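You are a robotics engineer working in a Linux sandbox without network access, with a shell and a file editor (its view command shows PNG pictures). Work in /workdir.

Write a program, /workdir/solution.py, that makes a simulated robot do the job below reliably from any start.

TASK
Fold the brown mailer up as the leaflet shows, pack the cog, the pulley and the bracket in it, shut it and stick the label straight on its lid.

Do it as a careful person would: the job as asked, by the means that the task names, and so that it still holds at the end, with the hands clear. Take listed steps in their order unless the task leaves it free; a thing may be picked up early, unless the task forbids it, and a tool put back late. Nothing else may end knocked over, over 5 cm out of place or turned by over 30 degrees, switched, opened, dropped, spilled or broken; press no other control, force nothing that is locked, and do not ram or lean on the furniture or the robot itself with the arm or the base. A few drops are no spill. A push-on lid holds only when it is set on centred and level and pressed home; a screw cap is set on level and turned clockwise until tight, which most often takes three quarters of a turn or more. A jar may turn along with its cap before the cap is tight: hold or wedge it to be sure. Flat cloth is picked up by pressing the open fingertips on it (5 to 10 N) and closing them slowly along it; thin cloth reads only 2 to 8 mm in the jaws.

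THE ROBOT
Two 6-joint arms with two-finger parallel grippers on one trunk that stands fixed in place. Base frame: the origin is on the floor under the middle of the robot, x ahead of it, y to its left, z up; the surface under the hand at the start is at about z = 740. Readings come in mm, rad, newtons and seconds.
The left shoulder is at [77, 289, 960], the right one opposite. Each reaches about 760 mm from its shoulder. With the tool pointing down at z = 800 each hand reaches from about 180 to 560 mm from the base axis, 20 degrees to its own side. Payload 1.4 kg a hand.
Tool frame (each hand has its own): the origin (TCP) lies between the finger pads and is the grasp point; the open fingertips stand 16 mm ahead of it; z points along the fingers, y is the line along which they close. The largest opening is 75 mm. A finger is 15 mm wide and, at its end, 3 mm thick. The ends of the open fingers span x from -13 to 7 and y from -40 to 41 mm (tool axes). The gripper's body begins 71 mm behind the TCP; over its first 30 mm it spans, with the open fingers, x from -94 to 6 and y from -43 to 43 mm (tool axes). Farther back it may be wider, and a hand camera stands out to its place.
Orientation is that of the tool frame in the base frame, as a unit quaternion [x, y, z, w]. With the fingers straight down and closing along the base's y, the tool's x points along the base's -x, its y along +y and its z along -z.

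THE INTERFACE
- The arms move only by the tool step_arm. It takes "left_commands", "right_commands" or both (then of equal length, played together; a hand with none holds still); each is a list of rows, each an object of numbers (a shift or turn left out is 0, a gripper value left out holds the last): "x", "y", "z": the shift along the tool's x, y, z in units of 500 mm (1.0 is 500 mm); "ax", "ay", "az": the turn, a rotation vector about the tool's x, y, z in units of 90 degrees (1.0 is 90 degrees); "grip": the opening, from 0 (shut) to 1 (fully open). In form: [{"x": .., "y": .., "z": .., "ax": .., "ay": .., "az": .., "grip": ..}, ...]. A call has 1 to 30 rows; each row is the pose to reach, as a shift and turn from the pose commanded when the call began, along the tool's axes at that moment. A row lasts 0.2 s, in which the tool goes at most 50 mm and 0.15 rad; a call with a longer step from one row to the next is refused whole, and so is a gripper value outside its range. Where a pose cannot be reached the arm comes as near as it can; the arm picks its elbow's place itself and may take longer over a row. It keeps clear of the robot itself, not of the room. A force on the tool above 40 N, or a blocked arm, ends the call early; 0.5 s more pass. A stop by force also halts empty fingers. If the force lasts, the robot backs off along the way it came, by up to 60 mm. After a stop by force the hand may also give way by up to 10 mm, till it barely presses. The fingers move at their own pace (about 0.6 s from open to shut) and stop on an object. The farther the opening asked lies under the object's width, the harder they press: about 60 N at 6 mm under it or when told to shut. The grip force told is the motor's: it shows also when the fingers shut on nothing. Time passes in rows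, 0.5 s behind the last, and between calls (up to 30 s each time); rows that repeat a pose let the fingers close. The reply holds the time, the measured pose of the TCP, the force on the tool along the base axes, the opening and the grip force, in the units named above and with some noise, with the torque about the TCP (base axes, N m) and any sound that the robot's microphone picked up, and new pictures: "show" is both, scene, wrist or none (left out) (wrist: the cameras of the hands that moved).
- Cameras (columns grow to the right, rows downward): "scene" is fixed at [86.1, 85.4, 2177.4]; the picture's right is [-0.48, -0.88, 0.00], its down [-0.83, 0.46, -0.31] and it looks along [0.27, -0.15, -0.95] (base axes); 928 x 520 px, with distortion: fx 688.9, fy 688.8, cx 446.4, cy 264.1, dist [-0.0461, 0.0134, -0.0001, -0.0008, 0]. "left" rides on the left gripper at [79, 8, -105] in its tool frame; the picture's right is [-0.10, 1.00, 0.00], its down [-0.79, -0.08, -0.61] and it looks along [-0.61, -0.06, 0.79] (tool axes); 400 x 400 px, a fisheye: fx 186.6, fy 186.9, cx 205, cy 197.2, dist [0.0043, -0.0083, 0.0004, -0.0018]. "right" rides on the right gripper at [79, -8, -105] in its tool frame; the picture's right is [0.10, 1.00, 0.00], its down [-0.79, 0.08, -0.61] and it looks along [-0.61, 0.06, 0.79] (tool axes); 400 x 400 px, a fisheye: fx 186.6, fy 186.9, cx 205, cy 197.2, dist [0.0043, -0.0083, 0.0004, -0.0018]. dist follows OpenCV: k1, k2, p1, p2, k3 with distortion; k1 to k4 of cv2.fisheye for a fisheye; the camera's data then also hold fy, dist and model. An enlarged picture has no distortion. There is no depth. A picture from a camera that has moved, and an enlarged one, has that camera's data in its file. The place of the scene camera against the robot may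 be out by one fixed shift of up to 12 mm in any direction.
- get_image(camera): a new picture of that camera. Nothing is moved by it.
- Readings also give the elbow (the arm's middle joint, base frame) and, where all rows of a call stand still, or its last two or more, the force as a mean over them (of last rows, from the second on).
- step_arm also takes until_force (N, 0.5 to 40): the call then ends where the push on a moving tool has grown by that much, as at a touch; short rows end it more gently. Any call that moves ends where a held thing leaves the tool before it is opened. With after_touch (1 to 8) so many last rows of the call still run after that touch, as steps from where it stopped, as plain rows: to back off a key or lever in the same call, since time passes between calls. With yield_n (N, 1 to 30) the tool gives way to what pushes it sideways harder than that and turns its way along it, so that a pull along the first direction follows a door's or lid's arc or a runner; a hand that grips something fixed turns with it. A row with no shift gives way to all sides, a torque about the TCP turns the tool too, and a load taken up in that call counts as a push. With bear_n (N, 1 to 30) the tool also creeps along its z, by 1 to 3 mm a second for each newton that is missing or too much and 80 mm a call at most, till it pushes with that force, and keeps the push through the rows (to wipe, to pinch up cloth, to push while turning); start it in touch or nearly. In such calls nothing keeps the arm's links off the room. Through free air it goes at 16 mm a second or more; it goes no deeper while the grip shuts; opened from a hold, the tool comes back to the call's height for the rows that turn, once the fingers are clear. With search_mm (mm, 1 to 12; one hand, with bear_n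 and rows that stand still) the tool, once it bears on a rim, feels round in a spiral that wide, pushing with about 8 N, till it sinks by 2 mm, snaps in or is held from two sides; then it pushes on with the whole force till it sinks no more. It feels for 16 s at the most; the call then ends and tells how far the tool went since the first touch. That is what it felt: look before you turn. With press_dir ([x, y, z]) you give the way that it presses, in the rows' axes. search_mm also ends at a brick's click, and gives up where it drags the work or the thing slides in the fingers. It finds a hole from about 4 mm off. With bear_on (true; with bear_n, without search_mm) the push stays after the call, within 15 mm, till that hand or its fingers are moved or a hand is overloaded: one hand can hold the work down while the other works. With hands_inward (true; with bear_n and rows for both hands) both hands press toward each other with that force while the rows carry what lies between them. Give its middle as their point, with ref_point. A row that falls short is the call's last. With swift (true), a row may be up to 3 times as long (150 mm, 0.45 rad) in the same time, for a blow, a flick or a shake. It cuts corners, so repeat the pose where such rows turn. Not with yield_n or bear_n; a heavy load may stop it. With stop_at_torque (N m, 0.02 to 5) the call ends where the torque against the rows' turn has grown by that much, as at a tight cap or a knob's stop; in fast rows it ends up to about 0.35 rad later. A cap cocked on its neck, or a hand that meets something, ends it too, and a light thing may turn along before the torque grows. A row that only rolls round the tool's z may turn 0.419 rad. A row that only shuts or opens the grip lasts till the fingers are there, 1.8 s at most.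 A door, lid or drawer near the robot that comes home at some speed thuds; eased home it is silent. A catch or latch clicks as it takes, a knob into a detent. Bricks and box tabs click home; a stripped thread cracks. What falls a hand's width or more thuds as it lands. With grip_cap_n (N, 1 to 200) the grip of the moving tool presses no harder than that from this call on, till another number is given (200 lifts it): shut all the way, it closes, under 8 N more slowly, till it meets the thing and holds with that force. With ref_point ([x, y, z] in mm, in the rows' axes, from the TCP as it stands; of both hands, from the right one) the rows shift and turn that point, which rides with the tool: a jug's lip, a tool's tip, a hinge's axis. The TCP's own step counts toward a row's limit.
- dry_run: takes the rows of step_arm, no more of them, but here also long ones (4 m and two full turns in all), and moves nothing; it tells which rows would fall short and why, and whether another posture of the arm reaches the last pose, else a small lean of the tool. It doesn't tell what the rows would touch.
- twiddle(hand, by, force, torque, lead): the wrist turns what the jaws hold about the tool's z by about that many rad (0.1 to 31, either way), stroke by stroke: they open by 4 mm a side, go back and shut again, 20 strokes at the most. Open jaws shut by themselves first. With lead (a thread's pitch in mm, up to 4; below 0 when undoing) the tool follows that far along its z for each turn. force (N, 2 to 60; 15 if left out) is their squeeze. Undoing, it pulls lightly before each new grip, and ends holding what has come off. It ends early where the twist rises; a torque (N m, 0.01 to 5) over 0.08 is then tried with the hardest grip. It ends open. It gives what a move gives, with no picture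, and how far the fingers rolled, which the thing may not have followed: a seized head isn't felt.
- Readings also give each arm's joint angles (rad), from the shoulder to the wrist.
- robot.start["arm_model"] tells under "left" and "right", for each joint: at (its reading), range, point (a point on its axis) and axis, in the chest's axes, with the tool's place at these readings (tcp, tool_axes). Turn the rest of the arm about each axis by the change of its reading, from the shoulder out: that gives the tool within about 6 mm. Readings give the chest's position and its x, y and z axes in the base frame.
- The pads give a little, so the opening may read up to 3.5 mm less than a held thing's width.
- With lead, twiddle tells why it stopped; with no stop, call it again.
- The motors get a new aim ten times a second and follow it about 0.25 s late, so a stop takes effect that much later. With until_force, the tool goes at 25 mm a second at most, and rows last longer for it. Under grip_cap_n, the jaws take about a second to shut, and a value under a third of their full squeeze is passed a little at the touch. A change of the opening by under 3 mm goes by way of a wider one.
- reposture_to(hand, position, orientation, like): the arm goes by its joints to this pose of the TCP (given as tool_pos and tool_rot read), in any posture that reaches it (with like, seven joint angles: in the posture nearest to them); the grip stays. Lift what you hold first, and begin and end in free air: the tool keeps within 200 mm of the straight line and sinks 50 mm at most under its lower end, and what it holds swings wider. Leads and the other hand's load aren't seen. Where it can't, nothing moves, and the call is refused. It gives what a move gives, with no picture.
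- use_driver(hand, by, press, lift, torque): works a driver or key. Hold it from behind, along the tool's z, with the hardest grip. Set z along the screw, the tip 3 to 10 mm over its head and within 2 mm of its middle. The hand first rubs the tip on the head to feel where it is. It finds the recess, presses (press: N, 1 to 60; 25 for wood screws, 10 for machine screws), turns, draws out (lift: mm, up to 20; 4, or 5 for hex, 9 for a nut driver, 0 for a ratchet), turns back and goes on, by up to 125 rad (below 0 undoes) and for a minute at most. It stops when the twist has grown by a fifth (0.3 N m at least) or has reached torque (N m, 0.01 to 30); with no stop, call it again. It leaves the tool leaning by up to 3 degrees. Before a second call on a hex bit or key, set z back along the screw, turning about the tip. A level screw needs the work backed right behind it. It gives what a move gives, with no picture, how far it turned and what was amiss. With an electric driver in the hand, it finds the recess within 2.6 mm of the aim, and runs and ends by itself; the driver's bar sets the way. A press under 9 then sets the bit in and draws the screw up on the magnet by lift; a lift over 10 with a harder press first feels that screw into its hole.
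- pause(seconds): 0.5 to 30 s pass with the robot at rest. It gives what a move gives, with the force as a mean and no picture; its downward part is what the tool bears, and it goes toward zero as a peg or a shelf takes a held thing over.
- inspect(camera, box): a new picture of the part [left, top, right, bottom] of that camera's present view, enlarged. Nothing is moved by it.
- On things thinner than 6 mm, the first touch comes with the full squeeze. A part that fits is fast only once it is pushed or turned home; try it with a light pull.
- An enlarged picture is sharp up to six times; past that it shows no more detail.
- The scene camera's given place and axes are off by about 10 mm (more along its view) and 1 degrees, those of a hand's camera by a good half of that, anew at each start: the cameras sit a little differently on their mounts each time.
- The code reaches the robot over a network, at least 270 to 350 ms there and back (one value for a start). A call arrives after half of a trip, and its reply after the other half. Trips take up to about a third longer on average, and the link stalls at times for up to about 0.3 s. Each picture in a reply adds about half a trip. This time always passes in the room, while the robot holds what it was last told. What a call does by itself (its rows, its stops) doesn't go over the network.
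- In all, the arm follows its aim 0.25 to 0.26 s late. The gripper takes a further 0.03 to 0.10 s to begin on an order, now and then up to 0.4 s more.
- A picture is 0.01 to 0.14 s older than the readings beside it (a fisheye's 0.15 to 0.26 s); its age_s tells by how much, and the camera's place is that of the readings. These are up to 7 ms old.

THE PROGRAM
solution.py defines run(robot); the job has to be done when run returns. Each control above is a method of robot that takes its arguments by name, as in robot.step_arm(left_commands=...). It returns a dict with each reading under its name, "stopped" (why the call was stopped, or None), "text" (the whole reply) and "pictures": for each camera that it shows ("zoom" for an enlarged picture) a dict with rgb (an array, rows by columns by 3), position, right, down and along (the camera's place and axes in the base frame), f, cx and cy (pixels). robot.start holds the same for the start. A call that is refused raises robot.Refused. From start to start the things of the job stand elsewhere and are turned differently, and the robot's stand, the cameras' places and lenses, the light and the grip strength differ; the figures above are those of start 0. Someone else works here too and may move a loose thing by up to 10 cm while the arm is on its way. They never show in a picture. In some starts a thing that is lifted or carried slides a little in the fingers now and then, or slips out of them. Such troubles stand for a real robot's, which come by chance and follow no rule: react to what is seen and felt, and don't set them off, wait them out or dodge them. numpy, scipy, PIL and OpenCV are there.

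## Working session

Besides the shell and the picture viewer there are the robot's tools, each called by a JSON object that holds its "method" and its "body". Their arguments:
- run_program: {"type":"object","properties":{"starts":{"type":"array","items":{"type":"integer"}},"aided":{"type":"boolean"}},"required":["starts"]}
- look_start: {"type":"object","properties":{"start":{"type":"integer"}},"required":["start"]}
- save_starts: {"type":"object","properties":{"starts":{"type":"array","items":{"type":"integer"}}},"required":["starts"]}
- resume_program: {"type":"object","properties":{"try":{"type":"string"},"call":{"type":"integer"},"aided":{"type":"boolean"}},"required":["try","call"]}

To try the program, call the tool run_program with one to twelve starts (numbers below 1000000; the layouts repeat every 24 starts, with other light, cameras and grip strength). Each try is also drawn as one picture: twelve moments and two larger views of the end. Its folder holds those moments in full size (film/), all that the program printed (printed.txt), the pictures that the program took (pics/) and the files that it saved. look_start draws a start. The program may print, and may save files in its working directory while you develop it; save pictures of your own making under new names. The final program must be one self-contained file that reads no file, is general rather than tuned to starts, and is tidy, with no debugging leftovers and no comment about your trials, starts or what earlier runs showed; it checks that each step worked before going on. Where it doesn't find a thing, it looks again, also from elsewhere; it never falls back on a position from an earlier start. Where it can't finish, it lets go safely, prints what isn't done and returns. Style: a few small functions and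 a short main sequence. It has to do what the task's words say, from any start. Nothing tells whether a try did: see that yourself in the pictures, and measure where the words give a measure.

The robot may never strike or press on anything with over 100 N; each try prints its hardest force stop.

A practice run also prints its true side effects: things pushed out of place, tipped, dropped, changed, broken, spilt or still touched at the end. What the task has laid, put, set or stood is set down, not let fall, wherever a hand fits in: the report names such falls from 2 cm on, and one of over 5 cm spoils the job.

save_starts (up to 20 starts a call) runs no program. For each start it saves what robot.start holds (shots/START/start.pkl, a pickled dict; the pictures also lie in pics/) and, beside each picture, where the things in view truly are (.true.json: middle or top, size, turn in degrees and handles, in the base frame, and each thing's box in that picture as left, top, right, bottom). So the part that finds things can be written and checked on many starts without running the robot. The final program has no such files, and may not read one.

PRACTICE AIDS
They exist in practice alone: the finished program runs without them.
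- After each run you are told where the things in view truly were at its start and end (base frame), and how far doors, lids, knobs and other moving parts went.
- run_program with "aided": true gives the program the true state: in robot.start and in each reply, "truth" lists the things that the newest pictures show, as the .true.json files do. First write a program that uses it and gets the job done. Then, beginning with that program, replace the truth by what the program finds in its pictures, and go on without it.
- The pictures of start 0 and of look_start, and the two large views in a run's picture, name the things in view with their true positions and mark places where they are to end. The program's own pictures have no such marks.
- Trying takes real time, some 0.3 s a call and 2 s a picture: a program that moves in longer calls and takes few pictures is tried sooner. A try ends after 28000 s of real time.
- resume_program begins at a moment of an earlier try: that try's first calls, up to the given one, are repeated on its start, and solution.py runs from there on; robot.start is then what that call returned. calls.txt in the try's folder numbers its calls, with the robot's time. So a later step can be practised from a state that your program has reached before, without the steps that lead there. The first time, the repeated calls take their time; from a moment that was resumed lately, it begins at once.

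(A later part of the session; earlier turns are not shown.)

```bash
cd /workdir; ls; ls dev; wc -l dev/*.py; cat solution.py; cat dev/lab.py; cat last.sh mont.sh
```

```text
dev
dev_c6
dry.sh
e_front.py
feas.py
last.sh
lay.py
mont.sh
pics
runs
shots
solution.py
start0
t1.py
t10.py
t11.py
t12.py
t13.py
t14.py
t15.py
t16.py
t17.py
t18.py
t19.py
t2.py
t20.py
t21.py
t22.py
t23.py
t24.py
t25.py
t26.py
t27.py
t28.py
t29.py
t3.py
t30.py
t31.py
t4.py
t5.py
t6.py
t7.py
t8.py
t9.py
tile.py
v
__pycache__
arm.py
box.py
cal14.pkl
cal23.pkl
calib.py
cam.py
dbg.py
design.py
exp.py
fold.py
kin.py
lab.py
label.py
low.pkl
main.py
parts.py
shape.py
shut.py
sights14.pkl
sights23.pkl
steps.py
steps_old1.py
table.py
   217 dev/arm.py
    89 dev/box.py
   119 dev/calib.py
   191 dev/cam.py
    61 dev/dbg.py
    48 dev/design.py
   114 dev/exp.py
    68 dev/fold.py
   140 dev/kin.py
    61 dev/lab.py
   120 dev/label.py
   139 dev/main.py
   200 dev/parts.py
    53 dev/shape.py
    91 dev/shut.py
   282 dev/steps.py
   169 dev/steps_old1.py
    78 dev/table.py
  2240 total
import sys; sys.path.insert(0,'/workdir/dev')
from lab import *
run=runner(last='recalibrate')
from shape import *
from main import *
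from exp import body_gap,table_gap,both_gaps,offset
import traceback,time
def fmt(a):
    if isinstance(a,(float,np.floating)): return f'{a:.2f}'.rstrip('0').rstrip('.') if abs(a)<10 else f'{a:.0f}'
    if isinstance(a,(tuple,list,np.ndarray)): return '('+' '.join(fmt(round(x,1) if isinstance(x,float) else x) for x in a)+')'
    return str(a)
ab=lambda k:''.join(w[0] for w in k.split()).upper() if ' ' in k else k
class Box(Mailer):
    G=np.eye(4);PEEK=False
    def expect(s,**k): pass
    def fine(s,side): pass
    def peek(s,tag,hand=None,c=(0,0,0),part=(0,0,0),**k):
        if not s.PEEK: return
        s.rig.scene_view(apply(s.pose,vec(*c)+130*np.array([(-1,-1,0),(1,1,0),(-1,1,0),(1,-1,0)])))
        if not hand: return s.S.log(' .',tag,s.S.changes())
        I=np.diag([-hand.side,1,1,1])@inverse(s.pose);f=lambda v:' '.join(f'{x:.0f}' for x in v);o=vec(*part)*(1,-hand.side,1)
        s.S.log(' .',tag,f(apply(I@hand.goal,o)),'|',f(apply(I@hand.pose,o)),'| F',f(I[:3,:3]@hand.force),'|',hand.opening,s.S.changes())
    def look(s,**k):
        import inspect
        who=inspect.stack()[1].function;prior=(s.pose,dict(s.folds),k)
        try: super().look(**k)
        finally:
            e='';T=None
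            if any(t['name']=='brown mailer' for t in s.S.truth):
                T=s.G@true_box(s.S.truth,False);d=xyyaw(inverse(T)@s.pose);tf=true_folds(s.S.truth)
                e=('ERR '+fmt(d) if np.abs(d).max()>1.6 else '')+''.join(f' !{ab(n)}{s.folds[n]-v:+.0f}' for n,v in tf.items() if abs(s.folds[n]-v)>(5 if n in('front','back','lid') else 12))
            s.S.log(who,s.S.changes() if T is not None else fmt(xyyaw(s.pose))+' '+' '.join(f'{ab(n)}={v:.0f}' for n,v in s.folds.items() if abs(v-prior[1][n])>2.5),e,fmt(s.seen) if s.seen[0]<80 or s.seen[1]>.04 else '')
            v=s.rig.last;rgb=v.rgb;v.rgb=cv2.imencode('.png',np.uint8(rgb))[1];pickle.dump((who,v,prior,T,dict(s.S.folds),s.pose,s.folds),open(f'look{s.S.n}.pkl','wb'));v.rgb=rgb
class SpyRig(Rig):
    def scene_view(s,p=None):
        s.last=super().scene_view(p);return s.last
def runner(first='survey',last='labelling',state=None,peek=(),extra=None):
    def run(robot):
        n0=int(re.findall(r'state(\d+)',state)[0]) if state else 0
        S=Spy(robot,n0)
        if state:
            box,job,S.folds=pickle.load(open(state,'rb'));box.rig.robot=S;S.changes()
        else: box,job=Box(SpyRig(S),None),{}
        box.S=S
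        def tell(*a):
            if a[0]=='G':
                if S.truth: box.G=a[1]@inverse(true_box(S.truth));S.log('G',fmt(xyyaw(a[1])-xyyaw(true_box(S.truth))))
            elif a[0]=='found':
                t=[t for t in S.truth if t['name']==a[1]];d=wrap(xyyaw(inverse(box.G)@a[2])-[*t[0]['centre'][:2],t[0]['yaw']])[:2+(a[1] in('bracket','label'))] if t else xyyaw(a[2])
                if np.abs(d).max()>3 or a[3]<.65: S.log('found',a[1],fmt(d),fmt(a[3]))
            else: S.log(*map(fmt,a))
        NOTES[0]=tell;names=[p.__name__ for p in PHASES];t0=time.time()
        try:
            for p in ([extra] if extra else PHASES[names.index(first):names.index(last)+1]):
                box.PEEK=p.__name__ in peek;S.stops=0;p(box,job)
                box.S=box.rig.robot=box.rig.last=None;pickle.dump((box,job,S.folds),open(f'state{S.n}_{p.__name__}.pkl','wb'));box.S=box.rig.robot=S
                S.log('==',p.__name__,f'{time.time()-t0:.0f}s')
        except Exception:
            S.log('FAIL',' '.join(re.sub(r'File ".*/(\w+).py", line (\d+), in',r'\1:\2',l.strip()) for l in traceback.format_exc().split('\n')[2:] if not l.startswith('    '))[-500:])
    return run
def resume(run,after,last=None,**k):
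    import glob
    names=[p.__name__ for p in PHASES];first=names[min(names.index(after)+1,len(names)-1)]
    return runner(first,last or first,glob.glob(f'/workdir/runs/{run}/state*_{after}.pkl')[0],**k)
#!/bin/bash
n=$(ls -d /workdir/runs/* | tail -1 | xargs basename | cut -d_ -f1)
for d in /workdir/runs/${n}_*; do echo "--- $(basename $d)"; cut -c1-${2:-400} $d/log.txt | sed 's/ *$//' | tail -${1:-200} | tr '\n' ';' | sed 's/;#/; /g'; echo; done
#!/bin/bash
# montage of last run's pictures: cols width indices...
d=$(ls -d /workdir/runs/* | tail -1); c=$1; w=$2; shift; shift
F=($(ls $d/pics/*.png | sort -V)); o=()
if [ $# -eq 0 ]; then o=("${F[@]}"); else for i in "$@"; do o+=("${F[$i]}"); done; fi
python /workdir/tile.py /workdir/v/a.png $c $w "${o[@]}"
```

```bash
cd /workdir/dev; cat kin.py box.py cam.py arm.py
```

```text
import cv2
import numpy as np
from scipy.spatial.transform import Rotation as Rot

# ---------------------------------------------------------------- geometry
HANDS = ('left', 'right')
SIDE = {'left': 1.0, 'right': -1.0}
EX, EY, EZ = np.eye(3)
TABLE = 740.0
TIP = np.array([0.0, 0.0, 16.0])            # middle of the shut fingertips, tool frame


NOTES = [print]  #D
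def note(*a): NOTES[0](*a)  #D
def vec(*v):
    return np.array(v, float)


def unit(v):
    v = np.asarray(v, float)
    return v / np.linalg.norm(v, axis=-1, keepdims=True)


def rotation(rotvec):
    return cv2.Rodrigues(np.asarray(rotvec, float))[0]


def rotvec(R):
    half = vec(R[2, 1] - R[1, 2], R[0, 2] - R[2, 0], R[1, 0] - R[0, 1]) / 2
    sin, cos = np.linalg.norm(half), (np.trace(R) - 1) / 2
    return half * np.arctan2(sin, cos) / max(sin, 1e-30) if cos > -0.99 else Rot.from_matrix(R).as_rotvec()


def turn(axis, degrees):
    return rotation(np.asarray(axis, float) * np.radians(degrees))


def frame(R=np.eye(3), p=(0, 0, 0)):
    T = np.eye(4)
    T[:3, :3], T[:3, 3] = R, p
    return T


def shift(*p):
    return frame(p=p)


def planar(x, y, yaw, z=0.0):
    return frame(turn(EZ, yaw), (x, y, z))


def table_pose(x, y, yaw=0.0):
    return planar(x, y, yaw, TABLE)


def yaw_of(T):
    return np.degrees(np.arctan2(T[1, 0], T[0, 0]))


def inverse(T):
    return frame(T[:3, :3].T, -T[:3, :3].T @ T[:3, 3])


def apply(T, points):
    return np.asarray(points, float) @ T[:3, :3].T + T[:3, 3]


def about(point, axis, degrees):
    R = turn(axis, degrees)
    return frame(R, point - R @ point)


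def nudge(six):
    return frame(rotation(six[3:6]), six[:3])


def blend(A, B, t):
    R = A[:3, :3] @ rotation(t * rotvec(A[:3, :3].T @ B[:3, :3]))
    return frame(R, A[:3, 3] + t * (B[:3, 3] - A[:3, 3]))


def aim(z, x):
    """Tool axes with the fingers along z and the camera side as near to x as can be."""
    z = unit(z)
    x = unit(np.asarray(x, float) - z * np.dot(x, z))
    return np.column_stack([x, np.cross(z, x), z])


def wrap(degrees, period=360.0):
    return (degrees + period / 2) % period - period / 2


# ---------------------------------------------------------------- arm kinematics
Q_REST = vec(0, 0, np.pi / 2, np.pi / 2, np.pi / 2, 0)
Q_LOW = vec(-2.583, -1.536, 0.42, -1.536, 0.035, -2.059)
Q_HIGH = vec(3.019, 2.059, 3.054, 1.536, 3.107, 2.059)


def chain(hand, q):
    """Frames of the six links and of the fingertips at joint angles q."""
    s = SIDE[hand]
    y = 300 * s
    joints = (((60, y, 919), -s * EZ), ((80, y, 960), EY), ((80, y, 1224), EY),
              ((325, y, 1284), EY), ((325, y, 1210), s * EX), ((325, y, 1175), s * EZ))
    T, points, axes = np.eye(4), [], []
    for (p, axis), angle in zip(joints, np.degrees(q - Q_REST)):
        points.append(apply(T, p))
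        axes.append(T[:3, :3] @ axis)
        T = T @ about(vec(*p), axis, angle)
    tips = T @ frame(np.diag([-1.0, 1, -1]), (281, y, 1043.7 - TIP[2]))
    return np.array(points), np.array(axes), tips


def jacobian(points, axes, p):
    return np.vstack([np.cross(axes, p - points).T, axes.T])


def solve_arm(hand, T, q=None, room=0.03):
    """Joint angles that put the fingertips at T, and their margin (rad) to the ends of their ranges.
    Where a joint would run out of room the hand leans instead, and the lean is taken off the margin."""
    if q is None:
        d = T[:3, 3] - 170 * T[:3, 2] - 44 * T[:3, 0] - vec(60, 300 * SIDE[hand], 0)
        q = vec(-SIDE[hand] * np.arctan2(d[1], d[0]), 0.6, 1.6, 0.8, np.pi / 2, 0)
        q[5] = -SIDE[hand] * rotvec(chain(hand, q)[2][:3, :3].T @ aim(chain(hand, q)[2][:3, 2], T[:3, 0]))[2]
    scale, low, high = vec(30, 30, 30, 1, 1, 1), Q_LOW + room, Q_HIGH - room
    for _ in range(40):
        q = np.clip(q, low, high)
        points, axes, now = chain(hand, q)
        error = np.r_[T[:3, 3] - now[:3, 3], rotvec(T[:3, :3] @ now[:3, :3].T)] / scale
        J = jacobian(points, axes, now[:3, 3]) / scale[:, None]
        for _ in range(3):
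            step = np.linalg.solve(J.T @ J + (1e-3 + 0.3 * np.linalg.norm(error)) * np.eye(6), J.T @ error)
            at_end = np.where(step < 0, q <= low, q >= high) * np.abs(step)
            if not at_end.any():
                break
            J[:, at_end.argmax()] = 0
        if np.abs(step).max() < 1e-4:
            break
        q = q + step / max(1.0, np.abs(step).max() / 0.4)
    return q, min((q - Q_LOW).min(), (Q_HIGH - q).min()) - np.linalg.norm(error)
from kin import *
import cv2
from scipy.optimize import least_squares

# ---------------------------------------------------------------- the mailer
# Box frame: origin on the table under the middle of the floor panel, x to the right wall, y to the lid.
CARD = 2.8
HALF_LENGTH, HALF_DEPTH, WALL = 93.2, 51.5, 68.0
EAR_FOLD, WING_FOLD, LID_FOLD, TUCK_FOLD = 89.9, 82.2, 119.5, 219.3


def mirrored(points, sx, sy):
    points = np.array(points, float) * (sx, sy)
    return points if sx * sy > 0 else points[::-1]


def both_halves(right_half):
    return np.vstack([right_half, mirrored(right_half, -1, 1)])


def cut_panels():
    """Each panel of the flat blank: its parent, a point on its crease, the crease's axis and its outline."""
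    ear = [(89.9, 54.4), (133, 54.4), (136.8, 58), (136.8, 100.9), (112.5, 115.3), (89.9, 116.9)]
    wing = [(82.2, 121.6), (91.4, 122.7), (101.2, 126.1), (111.2, 132.1), (120.9, 140), (130.5, 150.5),
            (140.4, 163.6), (140.4, 190.8), (82.2, 212.1)]
    notch = [(0, -108.2), (6, -109.3), (9.6, -113), (10.9, -119.3)]
    panels = {
        'floor': (None, None, None, both_halves([(HALF_LENGTH, -HALF_DEPTH), (HALF_LENGTH, HALF_DEPTH)])),
        'front': ('floor', (0, -HALF_DEPTH), -EX, both_halves(notch + [(90.5, -119.3), (90.5, -HALF_DEPTH)])[:-1]),
        'back': ('floor', (0, HALF_DEPTH), EX, both_halves([(90.5, HALF_DEPTH), (90.5, LID_FOLD)])),
        'lid': ('back', (0, LID_FOLD), EX, both_halves([(WING_FOLD, LID_FOLD), (WING_FOLD, TUCK_FOLD)])),
        'tuck': ('lid', (0, TUCK_FOLD), EX, both_halves(
            [(77, TUCK_FOLD), (77, 256.6), (75.4, 266), (69.8, 274.6), (61.4, 280.2), (51.6, 282.1)])),
    }
    for s, side in ((-1, 'left'), (1, 'right')):
        def add(name, parent, fold, outline, sy=1):
            panels[f'{side} {name}'] = (parent, (s * fold, 0), -s * EY, mirrored(outline, s, sy))
        add('front ear', 'front', EAR_FOLD, ear, -1)
        add('back ear', 'back', EAR_FOLD, ear)
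        add('outer', 'floor', HALF_LENGTH, [(93.2, -52.7), (161.3, -52.7), (161.3, 52.7), (93.2, 52.7)])
        add('top', f'{side} outer', 161.3, [(161.3, -49), (168.1, -48.7), (168.1, 48.7), (161.3, 49)])
        add('inner', f'{side} top', 168.1, [(168.1, -48.7), (232.5, -45.6), (232.5, -9.7), (235.4, -8.4),
                                            (235.4, 8.4), (232.5, 9.7), (232.5, 45.6), (168.1, 48.7)])
        add('wing', 'lid', WING_FOLD, wing)
    return panels


PANELS = cut_panels()


def panel_frames(folds):
    """Where each panel's flat coordinates go, in the box frame, with the creases at these angles."""
    frames = {'floor': np.eye(4)}
    for name, (parent, point, axis, _) in list(PANELS.items())[1:]:
        frames[name] = frames[parent] @ about(vec(*point, CARD / 2), axis, folds.get(name, 0.0))
    return frames


def on_blank(points):
    return np.array([any(cv2.pointPolygonTest(np.float32(panel[3]), (float(x), float(y)), False) >= 0
                         for panel in PANELS.values()) for x, y in points])


def rim(outline, step):
    """Points spread along a counter-clockwise outline, and their outward normals."""
    points, normals = [], []
    for a, b in zip(outline, np.roll(outline, -1, 0)):
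        n = int(np.linalg.norm(b - a) / step)
        for t in (np.arange(n) + 0.5) / max(n, 1):
            points.append(a + t * (b - a))
            normals.append(unit((b[1] - a[1], a[0] - b[0])))
    return np.reshape(points, (-1, 2)), np.reshape(normals, (-1, 2))


def raised(points, z=0.0):
    return np.column_stack([points, np.full(len(points), z)])


RIMS = {name: [raised(points) for points in rim(panel[3], 5)] for name, panel in PANELS.items()}


def faces_of(folds):
    """Both faces of every panel, as polygons in the box frame."""
    return [apply(T, raised(PANELS[name][3], z)) for name, T in panel_frames(folds).items() for z in (0, CARD)]


def surroundings(pose, folds, margin=60):
    corners = apply(pose, np.vstack(faces_of(folds)))
    return np.vstack([corners + margin * way for way in (EX, -EX, EY, -EY)])
from box import *

# ---------------------------------------------------------------- pictures
class View:
    """A picture with its lens and the pose of its camera."""

    def __init__(self, picture, pose=None):
        self.rgb = picture['rgb'].astype(np.float32)
        self.focal = vec(picture['f'], picture.get('fy', picture['f']))
        self.centre = vec(picture['cx'], picture['cy'])
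        self.dist = np.asarray(picture.get('dist', np.zeros(5)), float)
        self.fisheye = picture.get('model') == 'fisheye'
        axes = np.column_stack([picture[k] for k in ('right', 'down', 'along')])
        self.pose = frame(Rot.from_matrix(axes).as_matrix(), picture['position']) if pose is None else pose

    def project(self, points):
        p = apply(inverse(self.pose), points)
        k = self.dist
        if self.fisheye:
            r = np.hypot(p[..., 0], p[..., 1]) + 1e-9
            a = np.arctan2(r, p[..., 2])
            a2 = np.minimum(a * a, 1.8)
            xy = p[..., :2] * (a * (1 + a2 * (k[0] + a2 * (k[1] + a2 * (k[2] + a2 * k[3])))) / r)[..., None]
        else:
            x, y = p[..., 0] / p[..., 2], p[..., 1] / p[..., 2]
            r2 = np.minimum(x * x + y * y, 3.0)
            s = 1 + r2 * (k[0] + r2 * (k[1] + r2 * k[4]))
            xy = np.stack([x * s + 2 * k[2] * x * y + k[3] * (r2 + 2 * x * x),
                           y * s + k[2] * (r2 + 2 * y * y) + 2 * k[3] * x * y], -1)
        return xy * self.focal + self.centre

    def holds(self, pixels, margin=3):
        size = vec(*self.rgb.shape[1::-1])
        inside = np.all((pixels >= margin) & (pixels <= size - 1 - margin), -1)
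        if self.fisheye:
            inside &= np.linalg.norm(pixels - self.centre, axis=-1) < size[0] / 2 - margin
        return inside

    def chroma(self, blur=0.8):
        log = np.log(cv2.GaussianBlur(self.rgb, (0, 0), blur) + 4)
        return log[..., :2] - log[..., 1:]


def sample(image, pixels):
    return cv2.remap(image, np.float32(pixels), None, cv2.INTER_LINEAR, borderMode=cv2.BORDER_REPLICATE)


def across(view, points, along):
    """Pixels of points on an edge, and the picture's directions across it."""
    at = view.project(points)
    t = view.project(points + 0.5 * along) - at
    return at, unit(np.column_stack([t[:, 1], -t[:, 0]]) + 1e-9)


def step_along(score, at, normals, reach, width):
    """Where along each line a score map falls from high to low, and how clearly."""
    s = np.arange(-reach - width, reach + width + 0.01, 0.5)
    total = np.cumsum(sample(score, at[:, None] + normals[:, None] * s[None, :, None]), 1)
    w = int(2 * width)
    drop = (2 * total[:, w:-w] - total[:, :-2 * w] - total[:, 2 * w:]) / w
    return peak(drop, s[w:-w] + 0.25)


def peak(rows, s):
    i = np.clip(rows.argmax(1), 1, rows.shape[1] - 2)
    a, b, c = (rows[np.arange(len(rows)), i + d] for d in (-1, 0, 1))
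    shift = np.clip(0.5 * (a - c) / np.minimum(a - 2 * b + c, -1e-9), -1, 1)
    return s[i] + shift * (s[1] - s[0]), np.where((b >= a) & (b >= c), b, 0.0)


def sharpest(view, at, normals, reach):
    """Where along each line the colour changes most, and by how much."""
    s = np.arange(-reach - 1, reach + 1.01, 0.5)
    line = sample(view.rgb, at[:, None] + normals[:, None] * s[None, :, None])
    change = np.linalg.norm(line[:, 4:] - line[:, :-4], axis=2) / (np.linalg.norm(line.mean(1), axis=1)[:, None] + 20)
    return peak(change, s[2:-2])


def paint(polygons, shape):
    mask = np.zeros(shape, np.uint8)
    for polygon in polygons:
        cv2.fillPoly(mask, [np.int32(np.clip(polygon, -1e4, 1e4) * 16)], 1, shift=4)
    return mask


class Chart:
    """A picture laid on a square patch of a plane."""

    def __init__(self, view, plane, radius, cell):
        self.plane, self.cell, self.middle = plane, cell, int(radius / cell)
        ticks = np.arange(-self.middle, self.middle + 1) * cell
        self.points = apply(plane, np.stack(np.meshgrid(ticks, ticks, 0), -1)[:, :, 0])
        self.pixels = view.project(self.points)
        self.seen = view.holds(self.pixels)
        self.eye = apply(inverse(plane), view.pose[:3, 3])

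    def of(self, image):
        return sample(np.float32(image), self.pixels) * self.seen

    def cells(self, points):
        rays = apply(inverse(self.plane), points) - self.eye
        return (self.eye - rays * self.eye[2] / rays[..., 2:])[..., :2] / self.cell + self.middle

    def cover(self, faces, pose):
        return paint([self.cells(apply(pose, face)) for face in faces], self.seen.shape)

    def match(self, score, faces, pose, yaws, pull=0.0):
        """Turn a body by one of these angles and shift it along the plane to where it covers the best score.
        Gives that pose and the mean score. Each mm and degree away from the given pose costs pull."""
        best = (-np.inf, pose)
        for yaw in yaws:
            turned = pose @ frame(turn(EZ, yaw))
            polygons = [self.cells(apply(turned, face)) for face in faces]
            corner = np.floor(np.vstack(polygons).min(0))
            stencil = paint([p - corner for p in polygons], np.int32(np.vstack(polygons).max(0) - corner + 2)[::-1])
            pad = max(stencil.shape) // 2
            means = cv2.matchTemplate(np.pad(score, pad), np.float32(stencil / stencil.sum()), cv2.TM_CCORR)
            shifts = (np.dstack(np.indices(means.shape)[::-1]) - pad - corner) * self.cell
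            means = means - pull * (np.linalg.norm(shifts, axis=-1) + abs(yaw))
            if means.max() > best[0]:
                best = means.max(), frame(p=self.plane[:3, :2] @ shifts.reshape(-1, 2)[means.argmax()]) @ turned
        return best[::-1]


def card_map(view, pose):
    """1 where the picture shows card, -1 where it shows the table's wood, 0 elsewhere. Both are to be seen round pose."""
    red, yellow = np.moveaxis(view.chroma(), -1, 0)
    hue, warmth, chart = red - 0.6 * yellow, red + yellow, Chart(view, pose, 280, 3)
    near = (chart.of(warmth) > 0.25) & (chart.of(view.rgb[..., 0]) > 70)
    if near.sum() < 200:
        return np.zeros_like(hue)
    hues = chart.of(hue)[near]
    card, wood = np.percentile(hues, (4, 90))
    for _ in range(4):
        card, wood = np.median(hues[hues < (card + wood) / 2]), np.median(hues[hues >= (card + wood) / 2])
    excess = (card + wood) / 2 - hue
    warm = (warmth > 0.62 * np.median(chart.of(warmth)[near])) & (np.abs(excess) < 0.2) & (view.rgb[..., 0] > 30)
    return np.float32(np.clip(excess / (0.3 * (wood - card)), -1, 1) * warm)


def outline_in(view, card, pose, folds, reach):
    """The mailer's outline against the table: for each point its panel, its place on the flat blank, the pixel where
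    it shows within reach of where it should, and the direction across the edge there."""
    frames = [pose @ T for T in panel_frames(folds).values()]
    rims = [(i, points + z * EZ, outward) for i, (points, outward) in enumerate(RIMS.values()) for z in (0, CARD)]
    shown = [across(view, apply(frames[i], points), np.cross(EZ, outward) @ frames[i][:3, :3].T) for i, points, outward in rims]
    polygons = [at for at, _ in shown] if view.fisheye else [view.project(apply(pose, face)) for face in faces_of(folds)]
    mask = np.float32(paint(polygons, card.shape))
    panels = np.concatenate([np.full(len(points), i) for i, points, _ in rims] * 2)
    points, at = np.vstack([points for _, points, _ in rims] * 2), np.vstack([at for at, _ in shown] * 2)
    normals = np.vstack([sign * n for sign in (1, -1) for _, n in shown])
    beyond = sample(mask, at[:, None] + normals[:, None] * np.linspace(1.7, reach + 4, 8)[None, :, None])
    offset, clear = step_along(card, at, normals, reach, max(3, reach // 2))
    found = at + normals * offset[:, None]
    if reach <= 4:
        offset, change = sharpest(view, found, normals, 1.5)
        found = found + normals * (offset * (change > 0))[:, None]
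    good = (beyond.max(1) < 0.5) & (clear > 1.15) & view.holds(found, 6)
    return panels[good], points[good], found[good], normals[good]


def outline_errors(view, outline, pose, folds):
    panels, points, found, normals = outline
    frames = np.array(list(panel_frames(folds).values()))[panels]
    points = np.einsum('nij,nj->ni', frames[:, :3, :3], points) + frames[:, :3, 3]
    return np.sum((view.project(apply(pose, points)) - found) * normals, 1)


def fit_outline(view, card, state, x, reaches):
    """Adjust x, which counts in standard deviations, till the mailer's state(x), its pose and folds, fits the picture.
    Also tells how many points of its outline then agree."""
    for reach in reaches:
        outline = outline_in(view, card, *state(x), reach)
        if not len(outline[0]):
            return x, 0
        def errors(x):
            e = outline_errors(view, outline, *state(x)) / (reach / 6)
            return np.r_[np.sign(e) * np.sqrt(np.log1p(e * e)), x]
        x = least_squares(errors, x, max_nfev=6).x
    return x, np.sum(np.abs(outline_errors(view, outline, *state(x))) < reach / 2.5)


def place_camera(view, blank):
    """Move the view's camera till the flat blank at this pose fits the picture. Tells how many points agree."""
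    def state(x):
        return view.pose @ nudge(x * vec(12, 12, 12, .08, .08, .08)) @ inverse(view.pose) @ rough, {}
    card, chart = card_map(view, blank), Chart(view, blank, 380, 5)
    rough = chart.match(chart.of(card), faces_of({}), blank, range(-9, 10, 3))[0]
    x, agree = fit_outline(view, card, state, np.zeros(6), (24, 16, 12, 8, 6, 4, 3, 3))
    view.pose = blank @ inverse(state(x)[0]) @ view.pose
    return agree
from cam import *
import re
from typing import NamedTuple

# ---------------------------------------------------------------- the arms
OPEN = 75.0
STIFFNESS = vec(80, 80, 80, 10, 10, 10)             # N m a radian
FRICTION = vec(.004, .007, .004, .004, .004, .004)  # rad by which a joint trails its command
# Prior spread of an arm's errors: its base, joint zeros, sag under gravity, play, and the camera's mount.
ERROR_SPREAD = np.array([[4, 4, 4, .012, .015, .012], [.012, .012, .012, .04, .03, .03],
                         [0, .001, .001, .005, .005, 0], [0, 0, 0, .002, .002, 0], [6, 6, 8, .008, .008, .008]])


class Failed(Exception):
    """A step that could not be brought about."""


def gravity_torques(hand, q):
    points, axes, tips = chain(hand, q)
    centres = np.array([points[0], (points[1] + points[2]) / 2, (points[2] + points[3]) / 2, points[4], points[5],
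                        apply(tips, (-44, 0, -85))])
    weights = vec(0, 1.47, 0.98, 0.47, 0.4, 0.75) * 9.81e-3
    arms = np.array([weights[j:] @ (centres[j:] - points[j]) for j in range(6)])
    return arms[:, 0] * axes[:, 1] - arms[:, 1] * axes[:, 0]


def true_tips(hand, q, errors, load=None):
    """Where the fingertips really are when the motors read q."""
    load = gravity_torques(hand, q) if load is None else load
    foot = frame(p=(60, 300 * SIDE[hand], 900))
    bent = q + errors[1] + errors[2] * load + errors[3] * np.tanh(load / 0.1)
    return foot @ nudge(errors[0]) @ inverse(foot) @ chain(hand, bent)[2]


class Step(NamedTuple):
    """A point of a path: the fingertips' pose, the jaws' opening, the push (N, base axes) and the part of the hand
    that pushes (fingertip frame). None keeps the last."""
    pose: np.ndarray = None
    grip: float = None
    push: np.ndarray = None
    part: np.ndarray = None


FREE = np.zeros(3)
SHUT = (Step(grip=0), Step(), Step())


class Hand:
    """One arm: its calibration, its last command and its last readings. Poses are those of the fingertips."""

    def __init__(self, name, start):
        self.name, self.side = name, SIDE[name]
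        self.errors = np.zeros_like(ERROR_SPREAD)
        self.friction = FRICTION
        self.read(start)
        self.mount = inverse(self.reading) @ View(start['pictures'][name]).pose
        self.grip = self.opening
        self.anchor(self.q, True)

    def read(self, reply):
        def get(key):
            return reply[f'{self.name}_{key}']
        self.reading = frame(Rot.from_quat(get('tool_rot')).as_matrix(), get('tool_pos')) @ frame(p=TIP)
        self.q = solve_arm(self.name, self.reading, np.delete(get('joint angles'), 2), -1)[0]
        self.opening = get('opening')
        self.force = np.array(reply.get(f'{self.name}_mean force', get('ft_force')))

    def anchor(self, q, adrift=False):
        """Take these angles as the command. After a stop it is known only roughly: the hand is adrift."""
        self.goal_q = self.command_q = q
        self.push, self.part, self.lead, self.adrift = FREE, FREE, np.zeros(6), adrift

    @property
    def pose(self):
        return true_tips(self.name, self.q, self.errors)

    @property
    def goal(self):
        return true_tips(self.name, self.goal_q, self.errors)

    @property
    def camera(self):
        return self.pose @ self.mount @ nudge(self.errors[4])

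    def joints(self, T, q=None):
        """The motor angles at which the fingertips really are at T, and their margin to the joints' ends."""
        if q is None:
            q = solve_arm(self.name, T)[0]
        for _ in range(2):
            q, margin = solve_arm(self.name, chain(self.name, q)[2] @ inverse(true_tips(self.name, q, self.errors)) @ T, q)
        return q, margin

    def step(self, row=None):
        """The step that a planned row stands for, or the present command."""
        if row is None:
            return Step(self.goal, self.grip, self.push, self.part)
        return Step(true_tips(self.name, row[:6], self.errors), row[6], row[7:10], row[10:])

    def is_free(self):
        return not self.push.any() and self.opening < self.grip + 1 and self.goal[2, 3] > TABLE + 90

    def margin(self, *poses):
        return min(self.joints(T)[1] for T in poses)

    def plan(self, path, speed):
        """One (motor angles, opening, push, part) a row along a path of steps, at this speed (mm a second)."""
        rows, now, q = [], self.step(), self.goal_q
        for to in path:
            to = to if isinstance(to, Step) else Step(to)
            to = Step(*(a if b is None else b for a, b in zip(now if to.push is None else now._replace(part=FREE), to)))
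            now = now if now.push.any() else now._replace(part=to.part)
            strain = np.linalg.norm(to.push - now.push)
            angle = np.linalg.norm(rotvec(now.pose[:3, :3].T @ to.pose[:3, :3])) + 0.025 * strain
            length = np.linalg.norm(to.pose[:3, 3] - now.pose[:3, 3]) + 2 * strain
            n = int(max(max(length, 80 * angle) / (0.2 * speed), angle / 0.1, abs(to.grip - now.grip) / min(25, 0.2 * speed))) + 1
            for t in np.arange(1, n + 1) / n:
                q, margin = self.joints(blend(now.pose, to.pose, t), q)
                if margin < -0.22:
                    raise Failed(f'the {self.name} arm cannot reach {np.round(to.pose[:3, 3])} {q.round(2)}')
                rows.append(np.hstack([q, *(a + t * (b - a) for a, b in zip(now[1:], to[1:]))]))
            now = to
        return rows

    def advance(self, row):
        """Take up a planned row. The command runs ahead of it by the joints' friction and by their give under the push."""
        q, self.grip, self.push, self.part = row[:6], row[6], row[7:10], row[10:]
        self.lead = np.clip(self.lead + 3 * (q - self.goal_q), -self.friction, self.friction)
        points, axes, tips = chain(self.name, q)
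        give = self.push @ jacobian(points, axes, apply(tips, self.part))[:3] / 1000 / STIFFNESS
        self.goal_q, self.command_q = q, np.clip(q + self.lead + give, Q_LOW + 0.005, Q_HIGH - 0.005)

    def commands(self, rows):
        def tcp():
            return chain(self.name, self.command_q)[2] @ frame(p=-TIP)
        origin, commands = inverse(tcp()), []
        for row in rows:
            jaws = {} if row[6] == self.grip else {'grip': float(np.clip(row[6] / OPEN, 0, 1))}
            self.advance(row)
            T = origin @ tcp()
            values = [*T[:3, 3] / 500, *rotvec(T[:3, :3]) / (np.pi / 2)]
            commands.append(dict(zip(('x', 'y', 'z', 'ax', 'ay', 'az'), map(float, values)), **jaws))
        return commands


class Rig:
    """The robot with both hands and the scene camera, in the frame of the table."""

    def __init__(self, robot):
        self.robot = robot
        self.left, self.right = self.hands = [Hand(name, robot.start) for name in HANDS]
        self.scene = View(robot.start['pictures']['scene'])
        self.scene_error, self.clicks = np.eye(4), 0

    def take(self, reply):
        self.clicks += 'click' in reply['text']
        for hand in self.hands:
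            hand.read(reply)
        return reply

    def move(self, hand, *path, **options):
        return self.move_both({hand: path}, **options)

    def move_both(self, paths, speed=150, loose=True, **options):
        """Follow one path for each hand, all ending together. Tells whether they were followed to the end.
        Where the jaws are only loose round the work, losing touch with it is no reason to stop."""
        plans = {hand: hand.plan(path, speed) for hand, path in paths.items()}
        n = max(map(len, plans.values()))
        plans = {hand: [plan[((i + 1) * len(plan) - 1) // n] for i in range(n)] for hand, plan in plans.items()}
        first = jolts = 0
        while first < n:
            rows = {f'{hand.name}_commands': hand.commands(plan[first:first + 30]) for hand, plan in plans.items()}
            resting = {hand: hand.q for hand in self.hands if hand not in plans}
            reply = self.take(self.robot.step_arm(**rows, **options))
            if not reply['stopped'] and 'out of reach' not in reply['text']:
                first += 30
                continue
            first += int(re.search(r'row (\d+)', reply['stopped'] or reply['text'])[1])
            wanted = {hand: hand.step(plans[hand][first - 1] if hand in plans else None) for hand in self.hands}
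            for hand in self.hands:
                if reply['stopped'] or f'{hand.name} hand out of reach' in reply['text']:
                    hand.anchor(resting.get(hand, hand.q), True)
            jolts += 'left the tool' not in (reply['stopped'] or '')
            if not loose or not reply['stopped'] or jolts > 1:
                return False
            if not self.move_both({hand: [step] for hand, step in wanted.items()}, loose=False):
                return False
        for hand in plans:
            if hand.adrift and hand.is_free():
                self.jump(hand, hand.goal)
        return True

    def jump(self, hand, T):
        """Go through free air by the joints."""
        q = max(hand.joints(T, hand.goal_q), hand.joints(T), key=lambda way: round(way[1], 2))[0]
        tcp = chain(hand.name, q)[2] @ frame(p=-TIP)
        self.take(self.robot.reposture_to(hand=hand.name, position=tcp[:3, 3].tolist(),
                                          orientation=Rot.from_matrix(tcp[:3, :3]).as_quat().tolist(),
                                          like=np.insert(q, 2, 0).tolist()))
        hand.anchor(q)

    def wait(self, seconds=0.5):
        self.take(self.robot.pause(seconds=seconds))

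    def hand_view(self, hand):
        return View(self.robot.get_image(camera=hand.name)['pictures'][hand.name], hand.camera)

    def scene_view(self, points=None):
        """A picture from the scene camera, enlarged to these points if any are given."""
        if points is None:
            view = View(self.robot.get_image(camera='scene')['pictures']['scene'])
        else:
            pixels, size = self.scene.project(apply(inverse(self.scene_error), points)), vec(*self.scene.rgb.shape[1::-1])
            low = np.clip(pixels.min(0), 0, size - 30)
            box = [int(v) for v in (*low, *np.clip(pixels.max(0), low + 30, size))]
            view = View(self.robot.inspect(camera='scene', box=box)['pictures']['zoom'])
        view.pose = self.scene_error @ view.pose
        return view
```

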